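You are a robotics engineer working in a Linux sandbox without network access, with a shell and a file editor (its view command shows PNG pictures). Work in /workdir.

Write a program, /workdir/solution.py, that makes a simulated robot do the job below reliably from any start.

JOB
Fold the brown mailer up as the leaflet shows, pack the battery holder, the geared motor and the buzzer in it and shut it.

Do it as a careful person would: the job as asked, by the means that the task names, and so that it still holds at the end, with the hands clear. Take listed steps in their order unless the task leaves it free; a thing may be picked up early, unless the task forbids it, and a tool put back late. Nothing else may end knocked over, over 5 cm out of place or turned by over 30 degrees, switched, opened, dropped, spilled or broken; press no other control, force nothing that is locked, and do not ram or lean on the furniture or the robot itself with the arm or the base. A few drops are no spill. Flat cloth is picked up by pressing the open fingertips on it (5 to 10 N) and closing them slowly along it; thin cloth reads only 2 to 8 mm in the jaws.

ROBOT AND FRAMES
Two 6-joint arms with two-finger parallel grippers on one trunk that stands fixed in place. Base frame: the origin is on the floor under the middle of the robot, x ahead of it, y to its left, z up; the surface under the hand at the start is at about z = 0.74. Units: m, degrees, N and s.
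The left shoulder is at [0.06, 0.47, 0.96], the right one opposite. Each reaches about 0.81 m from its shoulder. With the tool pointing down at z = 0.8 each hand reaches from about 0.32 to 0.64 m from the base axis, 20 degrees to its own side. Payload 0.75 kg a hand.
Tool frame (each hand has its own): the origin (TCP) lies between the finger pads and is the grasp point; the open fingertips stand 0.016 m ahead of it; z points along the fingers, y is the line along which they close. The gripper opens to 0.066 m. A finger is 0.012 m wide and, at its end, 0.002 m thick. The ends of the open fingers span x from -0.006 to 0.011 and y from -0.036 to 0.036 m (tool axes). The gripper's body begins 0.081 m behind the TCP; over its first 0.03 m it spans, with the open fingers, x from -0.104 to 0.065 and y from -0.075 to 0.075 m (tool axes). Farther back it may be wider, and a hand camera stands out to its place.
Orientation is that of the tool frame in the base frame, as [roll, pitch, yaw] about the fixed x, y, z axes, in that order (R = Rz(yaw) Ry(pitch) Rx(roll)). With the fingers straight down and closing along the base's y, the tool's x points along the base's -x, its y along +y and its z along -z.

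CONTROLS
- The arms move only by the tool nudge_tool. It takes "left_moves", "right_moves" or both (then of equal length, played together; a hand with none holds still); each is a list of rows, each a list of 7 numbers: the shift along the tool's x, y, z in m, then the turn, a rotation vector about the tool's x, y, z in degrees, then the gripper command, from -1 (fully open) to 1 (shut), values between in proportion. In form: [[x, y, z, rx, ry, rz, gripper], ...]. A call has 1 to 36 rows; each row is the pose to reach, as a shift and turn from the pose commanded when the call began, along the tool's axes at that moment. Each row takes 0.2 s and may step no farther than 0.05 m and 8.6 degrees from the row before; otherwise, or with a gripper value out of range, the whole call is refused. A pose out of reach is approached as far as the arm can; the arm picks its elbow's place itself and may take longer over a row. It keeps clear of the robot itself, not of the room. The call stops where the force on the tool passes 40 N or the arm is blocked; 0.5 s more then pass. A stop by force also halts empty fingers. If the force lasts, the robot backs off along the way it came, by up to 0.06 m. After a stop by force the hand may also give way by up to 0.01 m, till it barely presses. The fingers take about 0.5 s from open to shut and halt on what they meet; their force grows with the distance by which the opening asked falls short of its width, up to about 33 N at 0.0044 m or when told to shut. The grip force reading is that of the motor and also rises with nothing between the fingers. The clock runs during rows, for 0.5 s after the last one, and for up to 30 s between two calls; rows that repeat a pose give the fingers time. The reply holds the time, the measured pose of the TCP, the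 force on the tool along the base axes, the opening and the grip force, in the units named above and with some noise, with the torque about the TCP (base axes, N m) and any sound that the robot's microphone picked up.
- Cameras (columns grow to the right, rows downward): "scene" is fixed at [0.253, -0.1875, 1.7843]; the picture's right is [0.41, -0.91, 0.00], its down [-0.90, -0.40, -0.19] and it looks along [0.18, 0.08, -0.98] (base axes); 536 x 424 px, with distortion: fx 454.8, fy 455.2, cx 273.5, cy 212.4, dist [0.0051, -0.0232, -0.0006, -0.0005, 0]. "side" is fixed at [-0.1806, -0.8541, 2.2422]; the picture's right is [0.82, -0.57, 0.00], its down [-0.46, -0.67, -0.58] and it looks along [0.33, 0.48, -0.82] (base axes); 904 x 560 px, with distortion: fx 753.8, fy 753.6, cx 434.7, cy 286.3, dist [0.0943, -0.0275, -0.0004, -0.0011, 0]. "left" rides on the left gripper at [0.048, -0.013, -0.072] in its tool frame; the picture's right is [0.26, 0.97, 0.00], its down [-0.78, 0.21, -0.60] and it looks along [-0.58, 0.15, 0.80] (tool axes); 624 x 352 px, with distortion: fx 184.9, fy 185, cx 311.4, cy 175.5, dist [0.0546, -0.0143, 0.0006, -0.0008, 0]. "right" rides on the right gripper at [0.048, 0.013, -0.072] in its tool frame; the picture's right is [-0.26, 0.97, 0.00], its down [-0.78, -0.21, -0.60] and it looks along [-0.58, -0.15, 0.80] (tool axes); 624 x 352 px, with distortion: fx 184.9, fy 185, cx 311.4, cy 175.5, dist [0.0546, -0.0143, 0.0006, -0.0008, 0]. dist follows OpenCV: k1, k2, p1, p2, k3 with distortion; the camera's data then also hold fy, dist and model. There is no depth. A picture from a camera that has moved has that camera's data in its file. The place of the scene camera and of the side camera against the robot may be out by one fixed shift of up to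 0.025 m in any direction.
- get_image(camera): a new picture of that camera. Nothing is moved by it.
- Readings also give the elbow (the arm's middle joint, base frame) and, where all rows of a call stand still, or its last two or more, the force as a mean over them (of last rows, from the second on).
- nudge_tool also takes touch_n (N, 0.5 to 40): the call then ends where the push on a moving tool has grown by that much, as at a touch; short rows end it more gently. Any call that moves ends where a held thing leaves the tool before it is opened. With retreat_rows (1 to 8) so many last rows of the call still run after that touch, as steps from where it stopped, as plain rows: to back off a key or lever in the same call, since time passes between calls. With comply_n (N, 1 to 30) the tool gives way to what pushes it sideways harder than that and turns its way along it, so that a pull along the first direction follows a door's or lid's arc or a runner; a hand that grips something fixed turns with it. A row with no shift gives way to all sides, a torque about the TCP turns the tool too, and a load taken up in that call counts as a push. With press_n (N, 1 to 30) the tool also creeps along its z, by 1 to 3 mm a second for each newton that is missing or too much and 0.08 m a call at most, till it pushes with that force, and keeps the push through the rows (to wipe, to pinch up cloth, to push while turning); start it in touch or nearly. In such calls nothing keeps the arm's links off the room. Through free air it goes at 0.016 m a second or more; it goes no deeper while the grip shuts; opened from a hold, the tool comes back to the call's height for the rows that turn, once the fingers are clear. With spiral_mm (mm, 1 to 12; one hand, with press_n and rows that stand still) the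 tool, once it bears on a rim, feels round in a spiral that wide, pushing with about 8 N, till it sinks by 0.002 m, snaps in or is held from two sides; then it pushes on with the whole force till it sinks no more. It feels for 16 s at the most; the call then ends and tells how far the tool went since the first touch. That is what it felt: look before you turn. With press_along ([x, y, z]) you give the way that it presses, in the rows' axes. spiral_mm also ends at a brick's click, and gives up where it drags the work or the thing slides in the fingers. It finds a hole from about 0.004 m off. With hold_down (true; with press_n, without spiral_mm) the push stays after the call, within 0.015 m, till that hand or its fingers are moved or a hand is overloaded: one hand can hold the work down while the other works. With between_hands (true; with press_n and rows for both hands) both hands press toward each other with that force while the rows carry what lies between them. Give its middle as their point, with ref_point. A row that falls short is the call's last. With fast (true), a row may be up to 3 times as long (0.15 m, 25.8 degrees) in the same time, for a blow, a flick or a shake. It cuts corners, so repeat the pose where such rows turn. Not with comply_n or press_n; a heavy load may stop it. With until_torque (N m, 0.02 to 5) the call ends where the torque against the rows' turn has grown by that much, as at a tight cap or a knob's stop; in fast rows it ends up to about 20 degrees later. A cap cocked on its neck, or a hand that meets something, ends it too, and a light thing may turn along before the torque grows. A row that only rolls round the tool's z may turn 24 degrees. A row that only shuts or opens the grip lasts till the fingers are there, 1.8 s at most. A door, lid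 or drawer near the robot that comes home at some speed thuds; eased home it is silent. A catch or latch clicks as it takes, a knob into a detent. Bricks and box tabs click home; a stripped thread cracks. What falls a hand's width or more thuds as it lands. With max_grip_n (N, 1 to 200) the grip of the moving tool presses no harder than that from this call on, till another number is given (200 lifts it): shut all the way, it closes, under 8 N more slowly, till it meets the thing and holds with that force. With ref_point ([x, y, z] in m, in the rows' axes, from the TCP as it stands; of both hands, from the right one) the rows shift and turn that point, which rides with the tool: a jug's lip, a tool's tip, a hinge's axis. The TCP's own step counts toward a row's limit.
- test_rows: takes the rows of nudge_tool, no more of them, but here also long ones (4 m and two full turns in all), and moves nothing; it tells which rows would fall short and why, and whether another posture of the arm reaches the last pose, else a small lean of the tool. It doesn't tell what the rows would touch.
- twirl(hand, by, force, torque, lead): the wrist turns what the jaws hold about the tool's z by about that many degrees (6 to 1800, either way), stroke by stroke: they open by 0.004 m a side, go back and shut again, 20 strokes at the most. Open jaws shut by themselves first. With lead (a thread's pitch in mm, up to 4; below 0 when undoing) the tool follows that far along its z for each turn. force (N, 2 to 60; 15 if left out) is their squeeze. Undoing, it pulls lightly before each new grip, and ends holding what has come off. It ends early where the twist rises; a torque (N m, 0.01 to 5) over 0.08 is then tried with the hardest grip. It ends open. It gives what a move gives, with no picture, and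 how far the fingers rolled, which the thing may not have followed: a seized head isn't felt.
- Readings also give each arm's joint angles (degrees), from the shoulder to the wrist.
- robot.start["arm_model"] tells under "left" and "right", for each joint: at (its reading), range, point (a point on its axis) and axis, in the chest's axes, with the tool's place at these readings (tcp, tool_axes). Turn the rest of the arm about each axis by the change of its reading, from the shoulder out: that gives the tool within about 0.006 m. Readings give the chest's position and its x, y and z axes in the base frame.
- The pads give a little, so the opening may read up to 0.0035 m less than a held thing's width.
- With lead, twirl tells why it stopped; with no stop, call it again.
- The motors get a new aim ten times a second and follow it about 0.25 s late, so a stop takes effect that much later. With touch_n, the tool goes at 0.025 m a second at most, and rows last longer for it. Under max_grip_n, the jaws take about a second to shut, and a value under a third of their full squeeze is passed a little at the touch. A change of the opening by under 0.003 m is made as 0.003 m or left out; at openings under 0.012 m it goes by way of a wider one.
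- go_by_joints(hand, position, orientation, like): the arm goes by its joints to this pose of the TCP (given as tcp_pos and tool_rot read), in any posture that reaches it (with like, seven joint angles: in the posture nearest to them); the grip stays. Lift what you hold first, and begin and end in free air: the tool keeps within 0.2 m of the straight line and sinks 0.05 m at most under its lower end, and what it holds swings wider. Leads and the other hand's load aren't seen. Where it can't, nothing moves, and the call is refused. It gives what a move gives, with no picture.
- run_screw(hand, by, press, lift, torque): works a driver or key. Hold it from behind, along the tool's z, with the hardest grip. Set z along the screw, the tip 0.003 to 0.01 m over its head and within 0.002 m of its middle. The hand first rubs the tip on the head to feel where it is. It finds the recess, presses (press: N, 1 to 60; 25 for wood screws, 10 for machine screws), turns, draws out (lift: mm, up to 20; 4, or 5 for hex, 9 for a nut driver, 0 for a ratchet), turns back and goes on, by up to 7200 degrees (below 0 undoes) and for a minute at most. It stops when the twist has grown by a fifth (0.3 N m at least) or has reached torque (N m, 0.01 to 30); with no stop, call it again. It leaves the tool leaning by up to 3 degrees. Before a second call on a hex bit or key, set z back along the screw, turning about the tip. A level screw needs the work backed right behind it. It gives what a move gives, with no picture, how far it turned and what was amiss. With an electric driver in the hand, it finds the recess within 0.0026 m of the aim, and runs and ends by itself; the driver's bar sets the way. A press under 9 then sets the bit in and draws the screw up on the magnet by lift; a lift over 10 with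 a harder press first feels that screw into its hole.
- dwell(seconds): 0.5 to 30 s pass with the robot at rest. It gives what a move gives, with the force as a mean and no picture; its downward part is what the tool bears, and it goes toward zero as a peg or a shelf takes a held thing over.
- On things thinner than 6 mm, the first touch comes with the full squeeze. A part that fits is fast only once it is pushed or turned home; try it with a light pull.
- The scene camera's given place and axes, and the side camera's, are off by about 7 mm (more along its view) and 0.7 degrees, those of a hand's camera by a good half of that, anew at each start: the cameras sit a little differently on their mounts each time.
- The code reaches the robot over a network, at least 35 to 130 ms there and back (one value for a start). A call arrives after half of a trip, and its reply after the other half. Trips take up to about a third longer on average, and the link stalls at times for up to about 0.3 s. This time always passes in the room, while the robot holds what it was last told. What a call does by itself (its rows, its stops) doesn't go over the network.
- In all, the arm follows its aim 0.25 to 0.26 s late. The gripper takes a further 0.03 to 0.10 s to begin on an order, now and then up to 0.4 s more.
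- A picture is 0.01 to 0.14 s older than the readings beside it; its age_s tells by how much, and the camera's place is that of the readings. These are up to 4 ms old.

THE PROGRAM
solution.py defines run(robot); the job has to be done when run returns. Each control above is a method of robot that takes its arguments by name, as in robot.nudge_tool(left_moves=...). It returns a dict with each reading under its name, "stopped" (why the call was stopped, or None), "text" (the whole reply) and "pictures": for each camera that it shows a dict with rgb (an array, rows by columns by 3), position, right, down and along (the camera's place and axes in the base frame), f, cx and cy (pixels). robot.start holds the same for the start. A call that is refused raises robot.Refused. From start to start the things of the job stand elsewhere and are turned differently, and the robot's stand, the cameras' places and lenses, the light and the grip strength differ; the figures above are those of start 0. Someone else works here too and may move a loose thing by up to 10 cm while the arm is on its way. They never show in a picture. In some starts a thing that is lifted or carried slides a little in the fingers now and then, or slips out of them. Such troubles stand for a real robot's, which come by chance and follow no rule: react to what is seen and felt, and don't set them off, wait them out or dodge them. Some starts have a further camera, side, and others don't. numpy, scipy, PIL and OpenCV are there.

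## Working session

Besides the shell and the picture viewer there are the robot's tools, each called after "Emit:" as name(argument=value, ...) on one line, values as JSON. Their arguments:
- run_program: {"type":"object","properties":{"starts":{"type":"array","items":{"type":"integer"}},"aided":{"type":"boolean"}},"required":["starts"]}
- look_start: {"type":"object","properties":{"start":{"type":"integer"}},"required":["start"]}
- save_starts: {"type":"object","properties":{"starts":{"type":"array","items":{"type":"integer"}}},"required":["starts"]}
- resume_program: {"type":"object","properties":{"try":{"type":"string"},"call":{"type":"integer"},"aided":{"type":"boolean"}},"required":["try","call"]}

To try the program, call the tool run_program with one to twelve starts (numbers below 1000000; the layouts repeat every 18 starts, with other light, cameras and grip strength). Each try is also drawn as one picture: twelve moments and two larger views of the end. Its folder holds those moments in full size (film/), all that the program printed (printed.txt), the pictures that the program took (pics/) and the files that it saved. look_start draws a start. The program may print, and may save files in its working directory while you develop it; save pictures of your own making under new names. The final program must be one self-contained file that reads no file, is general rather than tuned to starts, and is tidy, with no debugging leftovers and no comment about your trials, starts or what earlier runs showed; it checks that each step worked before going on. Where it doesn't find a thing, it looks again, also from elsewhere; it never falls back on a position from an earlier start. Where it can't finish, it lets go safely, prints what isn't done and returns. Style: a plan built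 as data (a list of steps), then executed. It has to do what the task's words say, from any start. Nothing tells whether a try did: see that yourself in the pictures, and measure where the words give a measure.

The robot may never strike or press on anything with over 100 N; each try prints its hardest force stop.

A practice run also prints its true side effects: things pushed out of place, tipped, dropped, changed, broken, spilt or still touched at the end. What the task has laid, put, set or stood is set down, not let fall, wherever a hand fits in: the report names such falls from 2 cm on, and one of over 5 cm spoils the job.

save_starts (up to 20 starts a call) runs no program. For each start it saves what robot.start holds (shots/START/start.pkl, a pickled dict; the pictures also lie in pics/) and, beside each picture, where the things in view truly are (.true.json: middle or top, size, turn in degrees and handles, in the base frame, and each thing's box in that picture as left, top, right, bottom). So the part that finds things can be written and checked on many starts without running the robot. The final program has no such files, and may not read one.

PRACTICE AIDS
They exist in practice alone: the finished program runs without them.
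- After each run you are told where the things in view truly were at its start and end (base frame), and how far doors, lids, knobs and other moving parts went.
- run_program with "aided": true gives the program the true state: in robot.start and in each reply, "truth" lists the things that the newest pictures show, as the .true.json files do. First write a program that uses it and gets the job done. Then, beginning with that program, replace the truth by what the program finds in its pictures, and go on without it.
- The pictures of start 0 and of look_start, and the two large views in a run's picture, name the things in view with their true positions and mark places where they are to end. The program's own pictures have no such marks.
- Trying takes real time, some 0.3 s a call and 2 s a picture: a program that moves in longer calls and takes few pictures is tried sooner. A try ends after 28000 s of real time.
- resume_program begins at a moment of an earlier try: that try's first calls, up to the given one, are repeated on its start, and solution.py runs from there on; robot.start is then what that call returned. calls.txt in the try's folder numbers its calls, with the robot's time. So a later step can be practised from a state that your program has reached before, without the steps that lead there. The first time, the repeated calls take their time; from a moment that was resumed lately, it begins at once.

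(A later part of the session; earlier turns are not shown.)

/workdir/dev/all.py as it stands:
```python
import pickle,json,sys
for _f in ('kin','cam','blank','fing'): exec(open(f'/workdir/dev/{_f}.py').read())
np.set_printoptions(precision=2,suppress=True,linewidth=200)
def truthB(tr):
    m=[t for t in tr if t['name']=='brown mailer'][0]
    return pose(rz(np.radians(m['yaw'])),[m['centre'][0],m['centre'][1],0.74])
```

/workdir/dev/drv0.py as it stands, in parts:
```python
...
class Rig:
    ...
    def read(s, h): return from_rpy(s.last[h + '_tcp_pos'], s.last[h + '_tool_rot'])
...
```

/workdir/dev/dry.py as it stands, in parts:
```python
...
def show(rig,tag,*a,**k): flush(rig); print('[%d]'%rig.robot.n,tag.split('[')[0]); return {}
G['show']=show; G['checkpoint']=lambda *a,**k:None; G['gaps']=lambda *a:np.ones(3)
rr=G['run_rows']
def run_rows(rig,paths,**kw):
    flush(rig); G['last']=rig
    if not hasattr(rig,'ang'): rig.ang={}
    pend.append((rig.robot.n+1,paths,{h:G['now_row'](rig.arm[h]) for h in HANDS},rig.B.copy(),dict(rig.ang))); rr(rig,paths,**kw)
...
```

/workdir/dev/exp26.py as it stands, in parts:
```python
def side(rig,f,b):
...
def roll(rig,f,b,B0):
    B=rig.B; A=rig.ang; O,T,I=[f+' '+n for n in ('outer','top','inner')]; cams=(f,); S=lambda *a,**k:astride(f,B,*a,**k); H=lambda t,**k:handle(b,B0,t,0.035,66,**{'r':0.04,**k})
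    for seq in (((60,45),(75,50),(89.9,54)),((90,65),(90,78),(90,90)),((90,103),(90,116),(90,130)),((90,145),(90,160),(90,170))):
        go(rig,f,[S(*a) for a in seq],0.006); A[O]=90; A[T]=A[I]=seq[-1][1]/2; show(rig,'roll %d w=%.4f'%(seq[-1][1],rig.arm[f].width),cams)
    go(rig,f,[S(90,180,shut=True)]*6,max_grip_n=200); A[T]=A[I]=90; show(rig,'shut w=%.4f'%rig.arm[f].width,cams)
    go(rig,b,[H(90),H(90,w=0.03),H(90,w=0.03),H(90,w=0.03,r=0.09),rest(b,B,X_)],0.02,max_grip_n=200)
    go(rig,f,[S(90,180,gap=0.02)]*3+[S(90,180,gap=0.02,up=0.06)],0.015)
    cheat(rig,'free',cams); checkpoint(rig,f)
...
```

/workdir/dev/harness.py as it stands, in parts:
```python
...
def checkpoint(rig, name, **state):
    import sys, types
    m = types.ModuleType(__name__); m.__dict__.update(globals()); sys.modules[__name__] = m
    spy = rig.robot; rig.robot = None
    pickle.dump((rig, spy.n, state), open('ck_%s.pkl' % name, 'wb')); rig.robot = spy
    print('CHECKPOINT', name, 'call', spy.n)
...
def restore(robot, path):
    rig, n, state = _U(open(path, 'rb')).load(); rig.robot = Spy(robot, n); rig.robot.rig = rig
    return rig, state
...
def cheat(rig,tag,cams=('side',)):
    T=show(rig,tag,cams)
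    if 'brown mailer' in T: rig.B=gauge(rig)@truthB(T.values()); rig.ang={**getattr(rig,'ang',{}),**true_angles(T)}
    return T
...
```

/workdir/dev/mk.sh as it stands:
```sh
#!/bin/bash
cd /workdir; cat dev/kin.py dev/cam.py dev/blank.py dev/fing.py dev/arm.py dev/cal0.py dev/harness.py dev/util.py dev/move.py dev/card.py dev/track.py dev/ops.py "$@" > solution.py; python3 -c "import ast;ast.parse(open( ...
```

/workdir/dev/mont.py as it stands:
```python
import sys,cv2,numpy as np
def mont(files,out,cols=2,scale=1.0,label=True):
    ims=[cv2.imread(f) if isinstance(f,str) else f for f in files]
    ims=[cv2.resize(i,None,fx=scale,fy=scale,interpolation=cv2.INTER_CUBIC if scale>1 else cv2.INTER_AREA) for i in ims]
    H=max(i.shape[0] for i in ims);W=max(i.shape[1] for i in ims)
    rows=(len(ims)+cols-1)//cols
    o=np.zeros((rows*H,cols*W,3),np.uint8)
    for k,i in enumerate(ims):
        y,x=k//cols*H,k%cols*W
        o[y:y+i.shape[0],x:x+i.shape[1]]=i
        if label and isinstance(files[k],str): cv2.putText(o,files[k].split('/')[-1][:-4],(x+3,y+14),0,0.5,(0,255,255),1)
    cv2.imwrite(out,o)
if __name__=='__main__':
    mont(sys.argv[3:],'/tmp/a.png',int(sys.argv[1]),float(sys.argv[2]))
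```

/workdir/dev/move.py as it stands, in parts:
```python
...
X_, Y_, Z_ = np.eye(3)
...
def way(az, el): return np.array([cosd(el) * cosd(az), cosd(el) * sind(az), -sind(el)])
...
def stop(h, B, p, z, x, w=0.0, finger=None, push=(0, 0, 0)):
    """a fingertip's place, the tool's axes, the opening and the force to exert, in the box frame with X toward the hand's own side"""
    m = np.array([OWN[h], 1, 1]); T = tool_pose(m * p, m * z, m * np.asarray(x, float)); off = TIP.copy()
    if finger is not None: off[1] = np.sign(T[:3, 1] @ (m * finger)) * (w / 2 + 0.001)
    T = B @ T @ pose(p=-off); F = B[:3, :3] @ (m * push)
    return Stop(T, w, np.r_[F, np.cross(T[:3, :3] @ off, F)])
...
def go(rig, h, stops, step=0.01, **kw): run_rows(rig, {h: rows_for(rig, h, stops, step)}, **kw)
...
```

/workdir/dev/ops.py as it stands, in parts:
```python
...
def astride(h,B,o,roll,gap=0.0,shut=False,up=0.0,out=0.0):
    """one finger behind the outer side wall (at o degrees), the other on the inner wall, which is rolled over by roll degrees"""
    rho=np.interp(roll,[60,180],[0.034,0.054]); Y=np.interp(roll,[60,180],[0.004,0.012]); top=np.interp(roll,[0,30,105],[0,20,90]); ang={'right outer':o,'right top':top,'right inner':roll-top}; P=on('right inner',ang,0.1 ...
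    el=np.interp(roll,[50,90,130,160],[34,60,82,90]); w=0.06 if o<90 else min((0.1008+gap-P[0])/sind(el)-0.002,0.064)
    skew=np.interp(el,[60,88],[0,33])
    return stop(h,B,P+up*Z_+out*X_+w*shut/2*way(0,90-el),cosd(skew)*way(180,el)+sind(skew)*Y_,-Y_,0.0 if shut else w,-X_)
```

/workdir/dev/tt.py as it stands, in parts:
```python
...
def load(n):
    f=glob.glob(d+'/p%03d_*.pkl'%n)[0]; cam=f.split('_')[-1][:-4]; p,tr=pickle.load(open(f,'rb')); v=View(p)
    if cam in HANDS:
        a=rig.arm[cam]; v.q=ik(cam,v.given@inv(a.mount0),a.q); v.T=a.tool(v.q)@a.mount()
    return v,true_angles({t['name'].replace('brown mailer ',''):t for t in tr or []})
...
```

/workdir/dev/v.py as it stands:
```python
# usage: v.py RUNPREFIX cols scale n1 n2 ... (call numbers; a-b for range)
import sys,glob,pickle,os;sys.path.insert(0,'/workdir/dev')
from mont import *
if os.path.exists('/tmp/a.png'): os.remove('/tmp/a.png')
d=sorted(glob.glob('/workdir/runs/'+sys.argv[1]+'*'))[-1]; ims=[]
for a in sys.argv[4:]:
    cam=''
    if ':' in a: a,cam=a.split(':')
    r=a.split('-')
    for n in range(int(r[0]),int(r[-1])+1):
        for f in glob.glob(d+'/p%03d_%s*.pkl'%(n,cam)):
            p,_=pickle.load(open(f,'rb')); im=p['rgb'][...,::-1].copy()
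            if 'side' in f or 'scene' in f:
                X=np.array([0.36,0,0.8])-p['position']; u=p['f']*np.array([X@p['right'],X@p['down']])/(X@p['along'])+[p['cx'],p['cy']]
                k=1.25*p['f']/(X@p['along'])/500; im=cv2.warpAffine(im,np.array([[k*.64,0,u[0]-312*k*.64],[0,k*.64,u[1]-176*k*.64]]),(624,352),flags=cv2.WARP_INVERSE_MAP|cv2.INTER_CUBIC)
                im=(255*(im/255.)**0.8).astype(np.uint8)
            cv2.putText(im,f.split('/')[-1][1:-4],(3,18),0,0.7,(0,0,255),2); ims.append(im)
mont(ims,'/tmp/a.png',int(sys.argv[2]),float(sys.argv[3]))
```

Emit:
resume_program(try="042_start14", call=198, aided=true)

```text
start 14: the program ran to its end; ended at 556 s after 30 calls; force stops 0; side effects: homework box right side is still touched; homework box right inner is still touched; homework box front is still touched; picture: runs/046_start14/film.png
truly, at the start (base frame, m): brown mailer middle [0.309, -0.025, 0.741], turned -104.0 degrees; battery holder middle [0.396, 0.338, 0.749], turned 33.0 degrees; brown mailer inside top [0.313, -0.026, 0.743], turned -104.0 degrees; geared motor middle [0.352, -0.459, 0.749], turned 122.0 degrees; buzzer middle [0.489, -0.262, 0.748], turned 80.0 degrees; brown mailer left outer wall middle [0.341, 0.104, 0.741], turned to -0.0 degrees (shut 90.0, open 0.0); brown mailer left back ear middle [0.428, 0.071, 0.741], turned to 0.0 degrees (shut 90.0, open 0.0); brown mailer left wall top middle [0.35, 0.14, 0.741], turned to 0.0 degrees (shut 90.0, open 0.0); brown mailer left front ear middle [0.25, 0.115, 0.741], turned to -0.0 degrees (shut 90.0, open 0.0); brown mailer right back ear middle [0.368, -0.165, 0.741], turned to 0.0 degrees (shut 90.0, open 0.0); brown mailer back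 wall middle [0.399, -0.047, 0.741], turned to -0.0 degrees (shut 90.0, open 0.0); brown mailer left inner wall middle [0.359, 0.176, 0.741], turned to 0.0 degrees (shut 90.0, open 0.0); brown mailer right lid wing middle [0.461, -0.179, 0.741], turned to 0.0 degrees (shut 90.0, open 0.0); brown mailer right inner wall middle [0.259, -0.225, 0.741], turned to 0.0 degrees (shut 90.0, open 0.0); brown mailer front wall middle [0.219, -0.002, 0.741], turned to 0.0 degrees (shut 90.0, open 0.0); brown mailer right wall top middle [0.268, -0.189, 0.741], turned to 0.0 degrees (shut 90.0, open 0.0)
truly, at the end (base frame, m): brown mailer middle [0.374, -0.022, 0.784], turned -88.0 degrees; battery holder middle [0.421, 0.413, 0.749], turned 35.0 degrees; brown mailer inside top [0.379, -0.021, 0.785], turned -88.0 degrees; geared motor middle [0.352, -0.459, 0.749], turned 122.0 degrees; buzzer middle [0.489, -0.262, 0.748], turned 80.0 degrees; brown mailer right inner wall middle [0.39, -0.089, 0.84], turned to 93.7 degrees (shut 90.0, open 0.0); brown mailer right outer wall middle [0.387, -0.116, 0.83], turned to 87.4 degrees (shut 90.0, open 0.0); brown mailer right front ear middle [0.353, -0.111, 0.84], turned to 89.9 degrees (shut 90.0, open 0.0); brown mailer right wall top middle [0.397, -0.11, 0.864], turned to 46.8 degrees (shut 90.0, open 0.0); brown mailer right back ear middle [0.424, -0.111, 0.821], turned to 89.0 degrees (shut 90.0, open 0.0); brown mailer front wall middle [0.323, -0.018, 0.833], turned to 84.3 degrees (shut 90.0, open 0.0); brown mailer back wall middle [0.445, -0.017, 0.799], turned to 81.6 degrees (shut 90.0, open 0.0); brown mailer right lid wing middle [0.473, -0.116, 0.901], turned to -0.3 degrees (shut 90.0, open 0.0); brown mailer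 left inner wall middle [0.366, 0.183, 0.759], turned to 0.0 degrees (shut 90.0, open 0.0); brown mailer lid middle [0.469, -0.005, 0.886], turned to 13.7 degrees (shut 90.0, open 0.0); brown mailer left wall top middle [0.367, 0.147, 0.763], turned to 0.6 degrees (shut 90.0, open 0.0)
truly, parts that move: brown mailer left outer wall turns from 90 (shut) to 0 (open) degrees: -0 at the start, -0 to 0.7 on the way, 0.3 at the end; brown mailer left back ear turns from 90 (shut) to 0 (open) degrees: 0 at the start, 0 to 91.8 on the way, 91.7 at the end; brown mailer left wall top turns from 90 (shut) to 0 (open) degrees: 0 at the start, 0 to 0.6 on the way, 0.6 at the end; brown mailer left front ear turns from 90 (shut) to 0 (open) degrees: -0 at the start, -0 to 93.5 on the way, 93.4 at the end; brown mailer right back ear turns from 90 (shut) to 0 (open) degrees: 0 at the start, 0 to 98.2 on the way, 89 at the end; brown mailer back wall turns from 90 (shut) to 0 (open) degrees: -0 at the start, -0 to 81.6 on the way, 81.6 at the end; brown mailer left inner wall turns from 90 (shut) to 0 (open) degrees: 0 at the start, 0 to 0 on the way, 0 at the end; brown mailer right lid wing turns from 90 (shut) to 0 (open) degrees: 0 at the start, -0.5 to 0.3 on the way, -0.3 at the end
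[208] down: M[0.379, 0.0, 0.742] -90.0 t0 Bk=77.7 F=89.3 LBE=91.7 LFE=93.4 LOW=0.6 lid=14.7 RBE=89.5 RFE=99.0 RIW=2.4 ROW=5.9 RWT=2.8
[215] let go: M[0.379, 0.0, 0.742] -90.0 t0 Bk=77.7 F=89.1 LBE=91.7 LFE=93.4 LOW=0.6 RBE=89.6 RFE=99.0 RIW=1.5 RLW=-0.3 ROW=50.4 RWT=37.4
CHECKPOINT goright call 215
[217] roll 54 w=0.0600: M[0.379, 0.0, 0.742] -90.0 t0 Bk=77.7 F=89.1 LBE=91.7 LFE=93.4 LOW=0.6 RBE=93.6 RFE=99.0 RIW=3.3 RLW=-0.3 ROW=90.6 RWT=47.9
[219] roll 90 w=0.0534: M[0.379, 0.001, 0.741] -90.0 t0 Bk=78.3 F=89.0 LBE=91.7 LFE=93.4 lid=14.1 RBE=98.2 RFE=99.0 RIW=18.6 RLW=-0.3 ROW=90.6 RWT=69.0
[221] roll 130 w=0.0429: M[0.379, 0.001, 0.741] -90.0 t0 Bk=78.4 F=89.0 LBE=91.7 LFE=93.4 lid=14.1 RBE=94.9 RFE=99.6 RIW=72.9 RLW=-0.3 ROW=90.6 RWT=60.2
[223] roll 170 w=0.0206: M[0.38, 0.004, 0.741] -89.0 t0 Bk=78.8 F=89.0 LBE=91.7 LFE=93.4 LOW=0.4 RBE=91.2 RFE=93.0 RIW=108.6 RLW=-0.3 ROW=90.2 RWT=54.6
[225] shut w=0.0084: M[0.38, 0.004, 0.741] -88.0 t0 Bk=79.9 F=89.0 LBE=91.7 LFE=93.4 LOW=0.3 RBE=90.0 RFE=89.9 RIW=121.9 RLW=-0.3 ROW=90.4 RWT=57.1
[228] free: M[0.374, -0.022, 0.784] -88.0 t17 Bk=81.6 F=84.3 LWT=0.6 lid=13.7 RBE=89.0 RFE=89.9 RIW=93.7 RLW=-0.3 ROW=87.4 RWT=46.8
CHECKPOINT right call 228
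```

```bash
cd /workdir
cat dev/lay.py | head -20; python3 dev/lay.py; cat dev/exp15.py dev/exp16.py | cut -c1-230; cut -c1-160 runs/024_start14/printed.txt
```

```text
import sys,pickle,json;sys.path.insert(0,'/workdir/dev')
exec(open('/workdir/dev/all.py').read())
from mont import mont
ims=[]
xs=np.arange(0.55,-0.55,-0.0035); ys=np.arange(0.9,0.08,-0.0035)
for s in range(18):
    st=pickle.load(open('/workdir/shots/%d/start.pkl'%s,'rb')); v=View(st['pictures']['scene'])
    Y,X=np.meshgrid(xs,ys); uv=v.project(np.stack([X,Y,np.full_like(X,0.74)],-1)).astype(np.float32)
    im=cv2.remap(v.rgb,uv[...,0],uv[...,1],cv2.INTER_LINEAR)[...,::-1].copy()
    O=np.r_[HALF_OUTLINE,(HALF_OUTLINE*[-1,1])[::-1]]
    P=np.c_[0.34+O[:,1],-O[:,0]]
    cv2.polylines(im,[np.c_[(0.55-P[:,1])/0.0035,(0.9-P[:,0])/0.0035].round().astype(np.int32)],True,(0,0,255),1)
    cv2.putText(im,str(s),(3,18),0,0.7,(0,0,255),2); ims.append(im)
import os
if os.path.exists('/tmp/a.png'): os.remove('/tmp/a.png')
mont(ims,'/tmp/a.png',5,1.0)
def run(robot):
    rig,st=restore(robot,'/workdir/runs/020_start14/ck_peeled.pkl'); B=st['B']
    h='left'; o='right'; s=1
    go(rig,h,[scoop(h,B,s,0,0.17,dz=0.05),scoop(h,B,s,0,0.16,dz=0.012)],0.02); go(rig,h,[scoop(h,B,s,0,0.155)],0.005); settle(rig,h)
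    tip=lambda t:tip_of(rig,h,B,-wall_axes(s,t)[1])*1e3
    go(rig,h,[scoop(h,B,s,0,0.097),scoop(h,B,s,0,0.095,N=4)],0.006); show(rig,'under %s'%tip(0),(h,'side'))
    for t in (8,16,30):
        go(rig,h,[scoop(h,B,s,t,0.095,N=4)],0.004); show(rig,'in %s'%tip(t),(h,))
    go(rig,h,[scoop(h,B,s,t,0.093,N=2) for t in (45,60)],0.01); show(rig,'60 %s'%tip(60),(h,'side'))
    go(rig,h,[scoop(h,B,s,t,0.092,N=2) for t in (75,90)],0.01); show(rig,'90 %s'%tip(90),(h,'side'))
    go(rig,h,[scoop(h,B,s,t,0.092) for t in (75,60,45,30)]+[scoop(h,B,s,25,0.17),scoop(h,B,s,25,0.19,dz=0.03)],0.015); show(rig,'free',(h,'side'))
    checkpoint(rig,'ph1',B=B)
def run(robot):
    rig,st=restore(robot,'/workdir/runs/010_start14/ck_std.pkl'); B=st['B']
    h='left'; o='right'; x=-Y_
    fly(rig,{h:stop(h,B,[0.16,0.19,0.07],way(180,80),x,OPEN,X_),o:stop(o,B,[0.03,0.19,0.07],way(180,62),x)})
    up=hold(rig,o,B,0.015,0.195,x=x); B=relocate(rig,h,B)
    peel(rig,h,B,0.144,0.057,0.195,36,el=80,x=x); T=show(rig,'peeled',(h,))
    if T.get('left lid wing',{}).get('now',20)<3: return
    up(); up=hold(rig,o,B,0.03,-0.018,el=76,x=-X_); B=relocate(rig,h,B)
    checkpoint(rig,'peeled',B=B)
    L=lambda t,X,dz=0:scoop(h,B,1,t,X,0.137,dz,g0=-0.35)
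    go(rig,h,[L(0,0.17,0.05),L(0,0.16,0.012)],0.02); go(rig,h,[L(0,0.153)],0.005); settle(rig,h)
    tip=lambda t:'%s %s'%(tip_of(rig,h,B,-wall_axes(1,t)[1])*1e3,felt(rig.arm[h]))
    go(rig,h,[L(0,0.115)],0.006); show(rig,'under '+tip(0),(h,'side'))
    for t in (10,20,40,60,80):
        go(rig,h,[L(t-5,0.112),L(t,0.112)],0.015); show(rig,'%d '%t+tip(t),('side',))
    for t in (72,60,48):
        go(rig,h,[L(t,0.112)],0.015); show(rig,'%d '%t+tip(t),('side',))
    go(rig,h,[L(28,0.112),L(28,0.17)],0.015); show(rig,'free',(h,'side'))
    checkpoint(rig,'ph1',B=B)
reloc [-0.3  0.6] -0.47 58 52
  anchor [144.1 194.9   0.6] [143.1 195.3   0.3] [-6.4 -6.2  4.2]
  anchor [143.1 195.3   0.6] [143.  195.    4.2] [  1.9 -13.   -4.1]
[58]   peel 9 [142.6 195.3   7.8] [-4.8 -7.6  2.5]: M[0.328, -0.003, 0.742] -93.0 t0 LLW=7.3
[60]   peel 18 [139.1 195.   22. ] [  5.4 -15.   -9.3]: M[0.328, -0.003, 0.742] -93.0 t0 LLW=21.7
[62]   peel 27 [137.4 195.3  25.9] [-0.6 -9.9 -4. ]: M[0.328, -0.003, 0.742] -93.0 t0 LLW=25.8
[64]   peel 36 [134.8 195.2  30.9] [-0.2 -9.7 -3.5]: M[0.328, -0.003, 0.742] -93.0 t0 LLW=31.3
[66] peeled: M[0.328, -0.003, 0.742] -93.0 t0 LLW=10.8
reloc [ 0.9 -0. ] -0.19 57 47
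CHECKPOINT peeled call 70
[79] under [124.3 204.2   2. ] [ 0.1 -3.5 -0.9]: M[0.329, -0.003, 0.741] -93.0 t0 LLW=14.5
[81] 10 [114.7 194.5  14.4] [-8.   6.3 12.5]: M[0.329, -0.003, 0.741] -93.0 t0 Bk=1.0 LLW=27.5 tuck=-2.6
[83] 20 [115.1 188.   38.4] [-8.2  6.8 10.4]: M[0.329, -0.003, 0.741] -93.0 t0 Bk=9.6 LLW=25.2 lid=4.7 tuck=-1.0
[85] 40 [116.  166.6  79.7] [-4.6  2.9  7.1]: M[0.329, -0.003, 0.741] -93.0 t0 Bk=27.2 LLW=27.5 lid=8.0 tuck=-1.0
[87] 60 [117.8 132.8 113. ] [-4.8  2.4  6. ]: M[0.329, -0.003, 0.741] -93.0 t0 Bk=47.5 LLW=27.5 lid=8.0 tuck=-1.0
[89] 80 [118.7  90.5 131.3] [-4.2  1.1  6.7]: M[0.329, -0.003, 0.741] -93.0 t0 Bk=67.5 LLW=26.8 lid=8.0 tuck=-1.0
[91] 72 [117.4 108.3 128.4] [-2.2 -0.4  4.5]: M[0.329, -0.003, 0.741] -93.0 t0 Bk=62.1 LLW=22.8 lid=6.1 tuck=-1.0
[93] 60 [115.7 132.6 117.2] [-2.4  0.8  2.9]: M[0.329, -0.003, 0.741] -93.0 t0 Bk=52.5 LLW=19.6 lid=4.7 tuck=-1.0
[95] 48 [114.3 153.9  99.6] [-0.9 -0.   1.9]: M[0.329, -0.003, 0.741] -93.0 t0 Bk=42.4 LLW=17.7 lid=3.1 tuck=-1.0
[98] free: M[0.329, -0.003, 0.741] -93.0 t0 Bk=26.8 LLW=13.0
CHECKPOINT ph1 call 98
```

View /tmp/a.png

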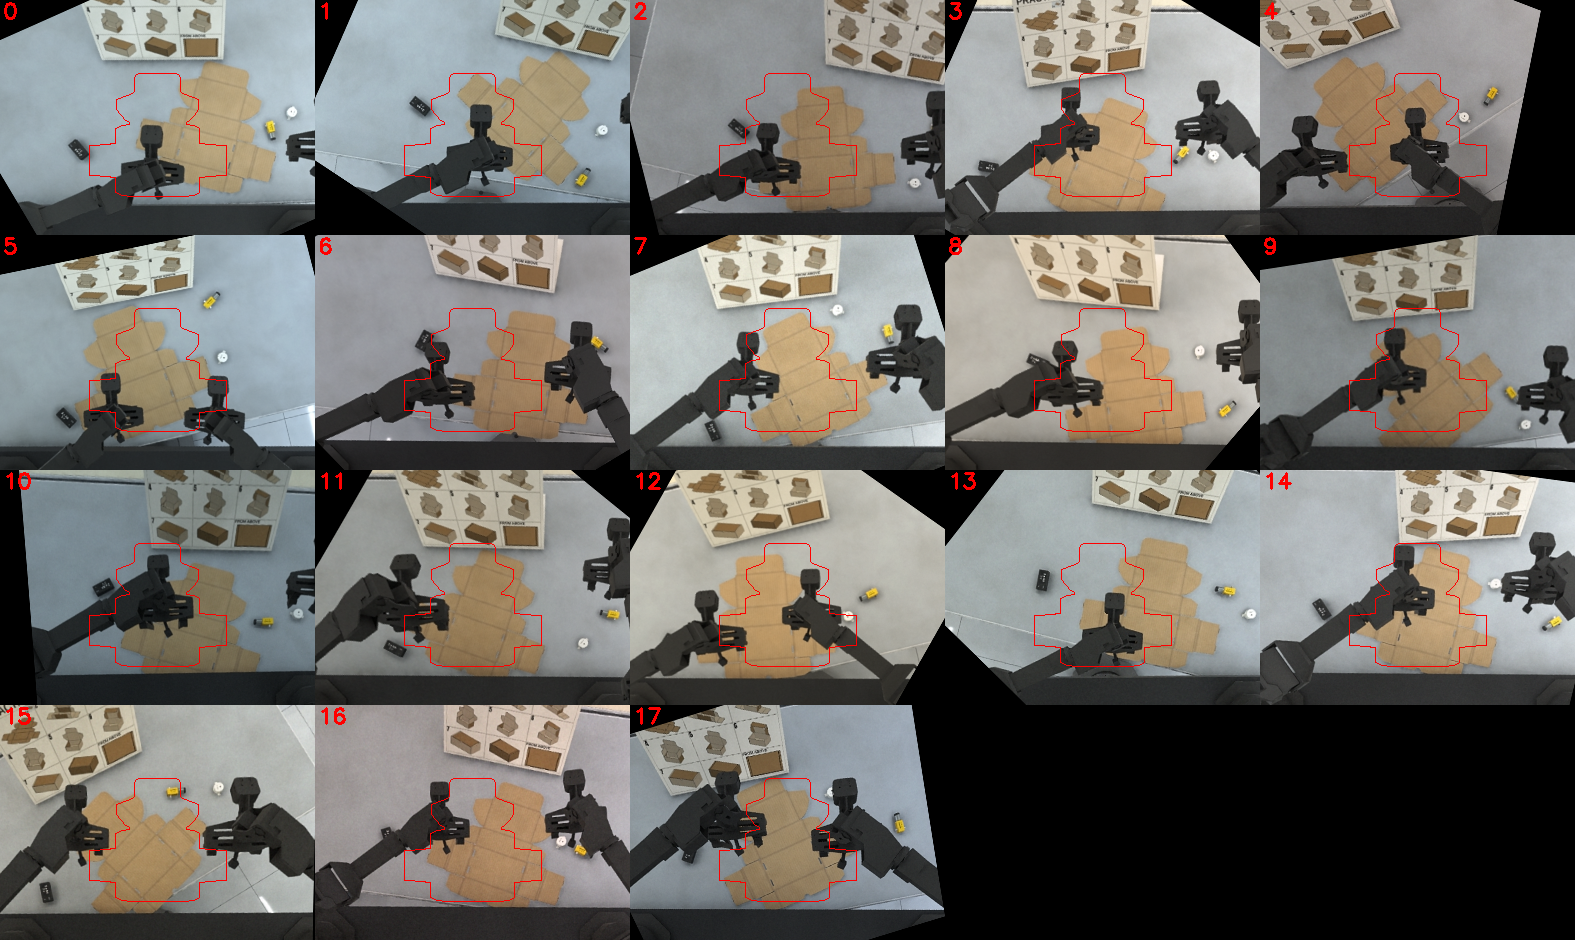

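```bash
cd /workdir; python3 - <<'E'
import json
for s in range(18):
    T={t['name']:t for c in ('scene','side','left','right') for t in (json.load(open('shots/%d/pics/000_%s.true.json'%(s,c)))['things'] if __import__('os').path.exists('shots/%d/pics/000_%s.true.json'%(s,c)) else [])}
    print(s,' '.join('%s(%.2f,%.2f,%d)'%(n[:3],T[n]['centre'][0],T[n]['centre'][1],T[n]['yaw']) for n in ('brown mailer','battery holder','geared motor','buzzer') if n in T))
E
```

```text
0 bro(0.36,-0.17,-105) bat(0.36,0.28,40) gea(0.43,-0.39,-167) buz(0.49,-0.46,-21)
1 bro(0.43,-0.15,-132) bat(0.51,0.19,51) gea(0.27,-0.38,-34) buz(0.43,-0.44,134)
2 bro(0.31,-0.12,-86) bat(0.47,0.18,49) gea(0.49,-0.51,-24) buz(0.28,-0.43,-98)
3 bro(0.28,0.01,-112) bat(0.35,0.39,79) gea(0.38,-0.29,140) buz(0.38,-0.40,24)
4 bro(0.42,0.11,-49) bat(0.30,0.46,-82) gea(0.55,-0.25,146) buz(0.48,-0.16,-127)
5 bro(0.35,0.04,-70) bat(0.27,0.31,-135) gea(0.68,-0.19,-45) buz(0.48,-0.23,157)
6 bro(0.33,-0.15,-98) bat(0.53,0.18,152) gea(0.52,-0.43,-128) buz(0.42,-0.44,82)
7 bro(0.34,-0.10,-65) bat(0.23,0.26,-156) gea(0.56,-0.34,-164) buz(0.65,-0.17,-100)
8 bro(0.28,-0.11,-81) bat(0.46,0.23,-111) gea(0.30,-0.43,-49) buz(0.50,-0.33,-13)
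9 bro(0.32,-0.12,-50) bat(0.25,0.39,-73) gea(0.36,-0.37,-142) buz(0.26,-0.41,118)
10 bro(0.27,-0.10,-106) bat(0.50,0.20,117) gea(0.37,-0.36,90) buz(0.39,-0.48,-109)
11 bro(0.32,-0.02,-108) bat(0.27,0.26,-117) gea(0.40,-0.48,80) buz(0.30,-0.39,138)
12 bro(0.30,0.07,-85) bat(0.30,0.38,57) gea(0.47,-0.29,116) buz(0.39,-0.22,49)
13 bro(0.35,-0.17,-101) bat(0.51,0.20,169) gea(0.47,-0.43,79) buz(0.39,-0.52,97)
14 bro(0.31,-0.03,-104) bat(0.40,0.34,33) gea(0.35,-0.46,122) buz(0.49,-0.26,80)
15 bro(0.34,0.05,-45) bat(0.25,0.41,-169) gea(0.60,-0.05,-83) buz(0.61,-0.19,-165)
16 bro(0.32,-0.09,-108) bat(0.43,0.28,-163) gea(0.38,-0.40,-116) buz(0.42,-0.32,146)
17 bro(0.34,-0.01,-65) bat(0.38,0.34,-18) gea(0.48,-0.38,14) buz(0.58,-0.15,-78)
```

```bash
cd /workdir
python3 - <<'E'
s=open('dev/exp26.py').read()
s=s[:s.index('def run(')]
s=s.replace("    go(rig,b,[H(90),H(90,w=0.03)","    go(rig,f,[S(90,180,shut=True)._replace(push=np.array([0,0,-25.,0,0,0]))]); show(rig,'press',cams); go(rig,f,[S(90,180,shut=True),S(90,180,gap=0.01)]); show(rig,'open',cams)\n    go(rig,b,[H(90),H(90,w=0.03)").replace("gap=0.02","gap=0.01")
open('dev/side.py','w').write(s)
E
cat > dev/exp27.py <<'E'
def run(robot):
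    rig,st=restore(robot,'/workdir/runs/046_start14/ck_goright.pkl'); f='right'; b='left'; B=rig.B; rig.ang['right outer']=42
    S=lambda *a,**k:astride(f,B,*a,**k); K=lambda X,Y:stop(f,B,[X,Y,0.125],way(180,25),-Y_)
    go(rig,f,[S(30,30),K(0.23,0.02),K(0.17,0.095),K(0.125,0.095)],0.02); go(rig,f,[K(0.125,0.047)],0.006); rig.ang['back']=91; show(rig,'push',(f,'scene'))
    go(rig,f,[K(0.125,0.09),K(0.17,0.09),K(0.23,0.02),S(28,28),S(45,40)],0.012); rig.ang['back']=85; cheat(rig,'seated',(f,'scene'))
    checkpoint(rig,'seated',**st); roll(rig,f,b,st['B0'])
E
sed -i 's/skew=np.interp(el,\[60,88\],\[0,33\])/skew=np.interp(el,[55,80],[0,35])/; s/\[34,60,82,90\]/[34,56,80,88]/' dev/ops.py
dev/mk.sh dev/side.py dev/exp27.py; python3 dev/dry.py | grep -v '^\[' | sed 's/l.[a-z]*-:front[^ ]* [^ ]*//' | awk 'NF>1'
```

```text
   216  r.root+:RI 1@0.1
   217  l.tip+:front -2@0.4 r.fin-:RW -4@1.0
   218  l.tip+:front -2@0.0
   219  l.tip+:front -2@0.1 r.fin+:RI -5@0.4
   220  l.tip+:front -2@0.2 r.tip+:RI -2@1.0
   221  l.tip+:front -2@0.4 r.tip+:RI -2@0.4 r.hump:tuck 3@1.0 q5=13
   222  l.tip+:front -2@0.2
   223  l.tip+:front -2@0.2 r.fin-:RO -4@0.2 r.root+:RT -3@0.8 r.root+:RI -7@0.2 r.root+:RFE -8@0.3
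   224  r.fin-:RO -4@0.6 r.root+:RT -3@0.9 r.fin+:RI -4@0.1 r.root+:RFE -8@0.9
   225  r.fin-:RO -4@0.4 r.root+:RT -3@0.7 r.fin+:RI -4@0.1 r.root+:RFE -8@0.7
   226  l.tip+:front -2@0.1
   227  r.hump:lid 2@0.6 r.hump:tuck -3@1.0
```

Emit:
resume_program(try="046_start14", call=215, aided=true)

```text
start 14: the program ran to its end; ended at 573 s after 24 calls; force stops 0; side effects: none; picture: runs/047_start14/film.png
truly, at the start (base frame, m): brown mailer middle [0.309, -0.025, 0.741], turned -104.0 degrees; battery holder middle [0.396, 0.338, 0.749], turned 33.0 degrees; brown mailer inside top [0.313, -0.026, 0.743], turned -104.0 degrees; geared motor middle [0.352, -0.459, 0.749], turned 122.0 degrees; buzzer middle [0.489, -0.262, 0.748], turned 80.0 degrees; brown mailer left outer wall middle [0.341, 0.104, 0.741], turned to -0.0 degrees (shut 90.0, open 0.0); brown mailer left back ear middle [0.428, 0.071, 0.741], turned to 0.0 degrees (shut 90.0, open 0.0); brown mailer left wall top middle [0.35, 0.14, 0.741], turned to 0.0 degrees (shut 90.0, open 0.0); brown mailer left front ear middle [0.25, 0.115, 0.741], turned to -0.0 degrees (shut 90.0, open 0.0); brown mailer right back ear middle [0.368, -0.165, 0.741], turned to 0.0 degrees (shut 90.0, open 0.0); brown mailer back wall middle [0.399, -0.047, 0.741], turned to -0.0 degrees (shut 90.0, open 0.0); brown mailer left inner wall middle [0.359, 0.176, 0.741], turned to 0.0 degrees (shut 90.0, open 0.0); brown mailer right lid wing middle [0.461, -0.179, 0.741], turned to 0.0 degrees (shut 90.0, open 0.0); brown mailer right inner wall middle [0.259, -0.225, 0.741], turned to 0.0 degrees (shut 90.0, open 0.0); brown mailer front wall middle [0.219, -0.002, 0.741], turned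 to 0.0 degrees (shut 90.0, open 0.0); brown mailer right wall top middle [0.268, -0.189, 0.741], turned to 0.0 degrees (shut 90.0, open 0.0)
truly, at the end (base frame, m): brown mailer middle [0.378, 0.0, 0.741], turned -90.0 degrees; battery holder middle [0.421, 0.413, 0.749], turned 35.0 degrees; brown mailer inside top [0.382, 0.0, 0.743], turned -90.0 degrees; geared motor middle [0.352, -0.459, 0.749], turned 122.0 degrees; buzzer middle [0.489, -0.262, 0.748], turned 80.0 degrees; brown mailer right wall top middle [0.378, -0.095, 0.81], turned to 80.9 degrees (shut 90.0, open 0.0); brown mailer right inner wall middle [0.378, -0.091, 0.777], turned to 98.5 degrees (shut 90.0, open 0.0); brown mailer right outer wall middle [0.378, -0.098, 0.776], turned to 89.6 degrees (shut 90.0, open 0.0); brown mailer right front ear middle [0.345, -0.095, 0.775], turned to 89.5 degrees (shut 90.0, open 0.0); brown mailer right back ear middle [0.412, -0.095, 0.775], turned to 89.5 degrees (shut 90.0, open 0.0); brown mailer right lid wing middle [0.427, -0.112, 0.866], turned to 1.4 degrees (shut 90.0, open 0.0); brown mailer lid middle [0.428, 0.0, 0.866], turned to 13.9 degrees (shut 90.0, open 0.0); brown mailer front wall middle [0.319, 0.0, 0.775], turned to 88.9 degrees (shut 90.0, open 0.0); brown mailer back wall middle [0.439, 0.0, 0.776], turned to 87.9 degrees (shut 90.0, open 0.0); brown mailer left inner wall middle [0.379, 0.207, 0.742], turned to -0.0 degrees (shut 90.0, open 0.0); brown mailer left lid wing middle [0.428, 0.112, 0.866], turned to 0.2 degrees (shut 90.0, open 0.0)
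truly, parts that move: brown mailer left outer wall turns from 90 (shut) to 0 (open) degrees: -0 at the start, -0 to 0.7 on the way, 0.3 at the end; brown mailer left back ear turns from 90 (shut) to 0 (open) degrees: 0 at the start, 0 to 91.8 on the way, 91.7 at the end; brown mailer left wall top turns from 90 (shut) to 0 (open) degrees: 0 at the start, 0 to 0.6 on the way, 0.6 at the end; brown mailer left front ear turns from 90 (shut) to 0 (open) degrees: -0 at the start, -0 to 93.5 on the way, 93.4 at the end; brown mailer right back ear turns from 90 (shut) to 0 (open) degrees: 0 at the start, 0 to 98.1 on the way, 89.5 at the end; brown mailer back wall turns from 90 (shut) to 0 (open) degrees: -0 at the start, -0 to 87.9 on the way, 87.9 at the end; brown mailer left inner wall turns from 90 (shut) to 0 (open) degrees: 0 at the start, 0 to 0 on the way, -0 at the end; brown mailer right lid wing turns from 90 (shut) to 0 (open) degrees: 0 at the start, -0.5 to 2.7 on the way, 1.4 at the end
[219] push: M[0.376, -0.002, 0.745] -92.0 t3 Bk=84.3 F=92.3 LBE=91.7 LFE=93.4 LOW=0.7 RBE=89.6 RFE=99.0 RIW=1.5 RLW=2.7 ROW=50.2 RWT=37.8
[222] seated: M[0.376, -0.002, 0.742] -92.0 t0 Bk=84.2 F=89.0 LBE=91.7 LFE=93.4 LOW=0.6 RBE=89.6 RFE=99.0 RIW=1.5 RLW=1.4 ROW=50.2 RWT=37.4
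CHECKPOINT seated call 222
[224] roll 54 w=0.0600: M[0.376, -0.002, 0.742] -92.0 t0 Bk=84.2 F=89.0 LBE=91.7 LFE=93.4 lid=14.1 RBE=90.0 RFE=99.0 RIW=3.3 RLW=1.4 ROW=90.4 RWT=49.3
[226] roll 90 w=0.0571: M[0.376, -0.002, 0.741] -91.0 t0 Bk=84.1 F=89.0 LBE=91.7 LFE=93.4 lid=14.1 RBE=92.7 RFE=99.0 RIW=8.9 RLW=1.4 ROW=90.6 RWT=78.4
[228] roll 130 w=0.0447: M[0.377, -0.001, 0.741] -91.0 t0 Bk=84.4 F=89.1 LBE=91.7 LFE=93.4 lid=14.1 RBE=92.5 RFE=98.4 RIW=38.7 RLW=1.4 ROW=90.5 RWT=90.9
[230] roll 170 w=0.0215: M[0.378, 0.001, 0.741] -90.0 t0 Bk=84.7 F=89.3 LBE=91.7 LFE=93.4 LOW=0.4 RBE=89.4 RFE=89.6 RIW=71.7 RLW=1.4 ROW=89.2 RWT=92.1
[232] shut w=0.0191: M[0.378, 0.001, 0.741] -90.0 t0 Bk=84.7 F=89.2 LBE=91.7 LFE=93.4 LOW=0.4 RBE=89.4 RFE=89.5 RIW=81.2 RLW=1.4 ROW=89.1 RWT=85.4
   [233] heard: click, click
[234] press: M[0.378, 0.001, 0.741] -91.0 t0 Bk=85.8 F=88.5 LBE=91.7 LFE=93.4 LOW=0.3 RBE=89.5 RFE=89.5 RIW=99.4 RLW=1.4 ROW=89.7 RWT=81.0
[236] open: M[0.378, 0.001, 0.742] -91.0 t0 Bk=87.7 F=88.7 LBE=91.7 LFE=93.4 LOW=0.3 RBE=89.5 RFE=89.5 RIW=98.5 RLW=1.4 ROW=89.6 RWT=80.9
[239] free: M[0.378, 0.0, 0.741] -90.0 t0 Bk=87.9 F=88.9 LLW=0.2 lid=13.9 RBE=89.5 RFE=89.5 RIW=98.5 RLW=1.4 ROW=89.6 RWT=80.9
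CHECKPOINT right call 239
```

```bash
cd /workdir
cat > dev/exp28.py <<'E'
def run(robot):
    rig,st=restore(robot,'/workdir/runs/047_start14/ck_right.pkl'); side(rig,'left','right')
E
sed -i "s/show(rig,'shut w=%.4f'%rig.arm\[f\].width,cams)/show(rig,'shut w=%.4f %s'%(rig.arm[f].width,rig.reply.get(f+'_finger_force')),cams)/; s/S(90,180,gap=0.01,up=0.06)\]/S(90,180,gap=0.01,up=0.055),S(90,180,gap=0.01,up=0.065,out=0.08)]/" dev/side.py
grep -A16 '^\[231\]' runs/047_start14/texts.txt | grep right_; dev/mk.sh dev/side.py dev/exp28.py; python3 dev/dry.py | grep -v '^\[' | sed 's/r.[a-z]*[-+]:front[^ ]* [^ ]*//' | awk 'NF>1'
```

```text
right_tcp_pos: [0.366, -0.0778, 0.7793]
right_tool_rot: [176.1, 36.1, -178.8]
right_ft_force: [-2.6, -0.7, 15.1]
right_mean force: [-2.46, 0.2, 15.72]
right_torque: [0.02, -0.03, -0.22]
right_grip_width: 0.0191
right_finger_force: 24.9
   240   q5=12
   246  l.tip+:LI -3@0.5
   248  l.fin+:LI -6@0.1 
   249  l.fin+:LI -3@1.0 
   250  l.fin+:LI -2@0.1 
   252  l.fin+:LI -5@0.4 
   254  l.tip-:LI -2@0.8  l.block:LW 1@1.0
   255  l.tip-:LI -2@0.2  l.hump:tuck 0@1.0 q5=14
   256  l.hump:tuck -2@0.2  l.hump:lid -2@0.6 l.hump:LW -1@0.8
   257  l.cam:front 3@0.3 l.hump:lid -1@0.3 l.fin+:LO -4@0.2 l.root-:LT -3@0.8 l.root-:LI -7@0.2 l.fin-:LFE -3@0.3 l.tip-:LBE -3@0.3 l.hump:LW -1@0.5 
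   258  l.cam:front 3@0.1 l.hump:lid -1@0.1 l.fin+:LO -4@0.9 l.root-:LT -3@0.6 l.fin-:LI -4@0.3 l.fin-:LFE -3@0.3 l.tip-:LBE -3@1.0 l.hump:LW -1@0.6
   259  l.cam:front 3@1.0 l.hump:lid -1@0.1 l.fin+:LO -4@0.4 l.root-:LT -3@0.4 l.fin-:LI -4@0.1 l.fin-:LFE -3@0.1 l.tip-:LBE -3@0.2 l.hump:LW -1@0.1
   261  l.cam:front 3@0.1 l.hump:lid -1@0.2 l.hump:LW -1@0.1 l.hump:tuck -4@0.5
```

Emit:
resume_program(try="047_start14", call=239, aided=true)

```text
start 14: the program crashed; ended at 618 s after 24 calls; force stops 1, the hardest at 40 N; side effects: homework box front is still touched; homework box left roll is still touched; homework box left inner is still touched; picture: runs/048_start14/film.png
truly, at the start (base frame, m): brown mailer middle [0.309, -0.025, 0.741], turned -104.0 degrees; battery holder middle [0.396, 0.338, 0.749], turned 33.0 degrees; brown mailer inside top [0.313, -0.026, 0.743], turned -104.0 degrees; geared motor middle [0.352, -0.459, 0.749], turned 122.0 degrees; buzzer middle [0.489, -0.262, 0.748], turned 80.0 degrees; brown mailer left outer wall middle [0.341, 0.104, 0.741], turned to -0.0 degrees (shut 90.0, open 0.0); brown mailer left back ear middle [0.428, 0.071, 0.741], turned to 0.0 degrees (shut 90.0, open 0.0); brown mailer left wall top middle [0.35, 0.14, 0.741], turned to 0.0 degrees (shut 90.0, open 0.0); brown mailer left front ear middle [0.25, 0.115, 0.741], turned to -0.0 degrees (shut 90.0, open 0.0); brown mailer right back ear middle [0.368, -0.165, 0.741], turned to 0.0 degrees (shut 90.0, open 0.0); brown mailer back wall middle [0.399, -0.047, 0.741], turned to -0.0 degrees (shut 90.0, open 0.0); brown mailer left inner wall middle [0.359, 0.176, 0.741], turned to 0.0 degrees (shut 90.0, open 0.0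); brown mailer right lid wing middle [0.461, -0.179, 0.741], turned to 0.0 degrees (shut 90.0, open 0.0); brown mailer right inner wall middle [0.259, -0.225, 0.741], turned to 0.0 degrees (shut 90.0, open 0.0); brown mailer front wall middle [0.219, -0.002, 0.741], turned to 0.0 degrees (shut 90.0, open 0.0); brown mailer right wall top middle [0.268, -0.189, 0.741], turned to 0.0 degrees (shut 90.0, open 0.0)
truly, at the end (base frame, m): brown mailer middle [0.373, -0.015, 0.744], turned -89.0 degrees; battery holder middle [0.421, 0.413, 0.749], turned 35.0 degrees; brown mailer inside top [0.377, -0.015, 0.745], turned -89.0 degrees; geared motor middle [0.352, -0.459, 0.749], turned 122.0 degrees; buzzer middle [0.489, -0.262, 0.748], turned 80.0 degrees; brown mailer front wall middle [0.313, -0.017, 0.775], turned to 91.1 degrees (shut 90.0, open 0.0); brown mailer left back ear middle [0.403, 0.079, 0.778], turned to 92.4 degrees (shut 90.0, open 0.0); brown mailer left wall top middle [0.368, 0.079, 0.813], turned to 75.6 degrees (shut 90.0, open 0.0); brown mailer left outer wall middle [0.37, 0.083, 0.778], turned to 90.4 degrees (shut 90.0, open 0.0); brown mailer left inner wall middle [0.367, 0.103, 0.832], turned to -131.4 degrees (shut 90.0, open 0.0); brown mailer left lid wing middle [0.417, 0.098, 0.87], turned to -1.4 degrees (shut 90.0, open 0.0); brown mailer right front ear middle [0.342, -0.111, 0.775], turned to 89.6 degrees (shut 90.0, open 0.0); brown mailer left front ear middle [0.338, 0.077, 0.775], turned to 93.9 degrees (shut 90.0, open 0.0); brown mailer right inner wall middle [0.373, -0.107, 0.779], turned to 98.4 degrees (shut 90.0, open 0.0); brown mailer right outer wall middle [0.374, -0.114, 0.778], turned to 89.7 degrees (shut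 90.0, open 0.0); brown mailer right wall top middle [0.372, -0.111, 0.812], turned to 80.9 degrees (shut 90.0, open 0.0)
truly, parts that move: brown mailer left outer wall turns from 90 (shut) to 0 (open) degrees: -0 at the start, -0 to 90.9 on the way, 90.4 at the end; brown mailer left back ear turns from 90 (shut) to 0 (open) degrees: 0 at the start, 0 to 107.2 on the way, 92.4 at the end; brown mailer left wall top turns from 90 (shut) to 0 (open) degrees: 0 at the start, -11.8 to 75.9 on the way, 75.6 at the end; brown mailer left front ear turns from 90 (shut) to 0 (open) degrees: -0 at the start, -0 to 106.9 on the way, 93.9 at the end; brown mailer right back ear turns from 90 (shut) to 0 (open) degrees: 0 at the start, 0 to 92.7 on the way, 89.5 at the end; brown mailer back wall turns from 90 (shut) to 0 (open) degrees: -0 at the start, -0 to 88.1 on the way, 88.1 at the end; brown mailer left inner wall turns from 90 (shut) to 0 (open) degrees: 0 at the start, -131.7 to 6.8 on the way, -131.4 at the end; brown mailer right lid wing turns from 90 (shut) to 0 (open) degrees: 0 at the start, -0.3 to 2.7 on the way, 1.4 at the end
LFE=93.5 LIW=-20.6 LLW=-1.4 LOW=49.7 LWT=-0.4 RFE=89.5 RIW=98.4 ROW=89.7 RWT=80.9
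CHECKPOINT goleft call 256
[258] roll 54 w=0.0597: M[0.372, -0.01, 0.741] -90.0 t0 F=90.8 LBE=91.8 LFE=93.5 LIW=-32.5 LLW=-1.4 LOW=72.7 LWT=-4.6 RFE=89.5 RIW=98.4 ROW=89.7 RWT=80.9
[260] roll 90 w=0.0568: M[0.375, -0.015, 0.741] -92.0 t0 F=90.8 LBE=91.8 LFE=93.5 LIW=-23.4 LLW=-1.5 LOW=77.9 LWT=-1.0 RFE=89.5 RIW=98.4 ROW=89.7 RWT=80.9
[262] roll 130 w=0.0476: M[0.373, -0.015, 0.744] -89.0 t2 F=91.1 LBE=90.3 LFE=94.2 LIW=-93.3 LLW=-1.4 LOW=90.4 LWT=31.8 RFE=89.6 RIW=98.4 ROW=89.7 RWT=80.9
   [263] stopped in row 5 (left hand): the force on the tool passed its limit at 40 N (the readings are from after the stop); the commanded pose is now the measured one
Traceback (most recent call last):
  File "solution.py", line 711, in run
    rig,st=restore(robot,'/workdir/runs/047_start14/ck_right.pkl'); side(rig,'left','right')
                                                                    ~~~~^^^^^^^^^^^^^^^^^^^^
  File "solution.py", line 700, in side
    go(rig,f,[C(90,80),C(90,80),C(70,60),C(48,42),S(45,40)],0.01); A[O]=45; A[T]=40; A[I]=0; show(rig,'let go',cams); checkpoint(rig,'go'+f,B0=B0); roll(rig,f,b,B0)
                                                                                                                                                    ~~~~^^^^^^^^^^^^
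  File "solution.py", line 704, in roll
    go(rig,f,[S(*a) for a in seq],0.006); A[O]=90; A[T]=A[I]=seq[-1][1]/2; show(rig,'roll %d w=%.4f'%(seq[-1][1],rig.arm[f].width),cams)
    ~~^^^^^^^^^^^^^^^^^^^^^^^^^^^^^^^^^^
  File "solution.py", line 465, in go
    def go(rig, h, stops, step=0.01, **kw): run_rows(rig, {h: rows_for(rig, h, stops, step)}, **kw)
                                            ~~~~~~~~^^^^^^^^^^^^^^^^^^^^^^^^^^^^^^^^^^^^^^^^^^^^^^^
  File "solution.py", line 464, in run_rows
    if rig.reply['stopped'] or 'out of reach' in rig.reply['text']: raise Trouble(rig.reply['stopped'] or 'short')
                                                                    ^^^^^^^^^^^^^^^^^^^^^^^^^^^^^^^^^^^^^^^^^^^^^^
<run_path>.Trouble: stopped in row 5 (left hand): the force on the tool passed its limit at 40 N (the readings are from after the stop); the commanded pose is now the measured one
```

```bash
cd /workdir; head -3 runs/048_start14/printed.txt | cut -c1-250; python3 dev/v.py 048 2 0.8 248-256
```

```text
[249] down: M[0.374, -0.001, 0.741] -89.0 t0 Bk=88.1 F=89.6 LBE=91.6 LFE=93.4 LIW=2.1 LOW=5.1 LWT=2.4 RBE=89.5 RFE=89.5 RIW=98.4 ROW=89.7 RWT=80.9
[256] let go: M[0.373, -0.007, 0.745] -89.0 t2 F=90.8 LBE=91.8 LFE=93.5 LIW=-20.6 LLW=-1.4 LOW=49.7 LWT=-0.4 RFE=89.5 RIW=98.4 ROW=89.7 RWT=80.9
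CHECKPOINT goleft call 256
```

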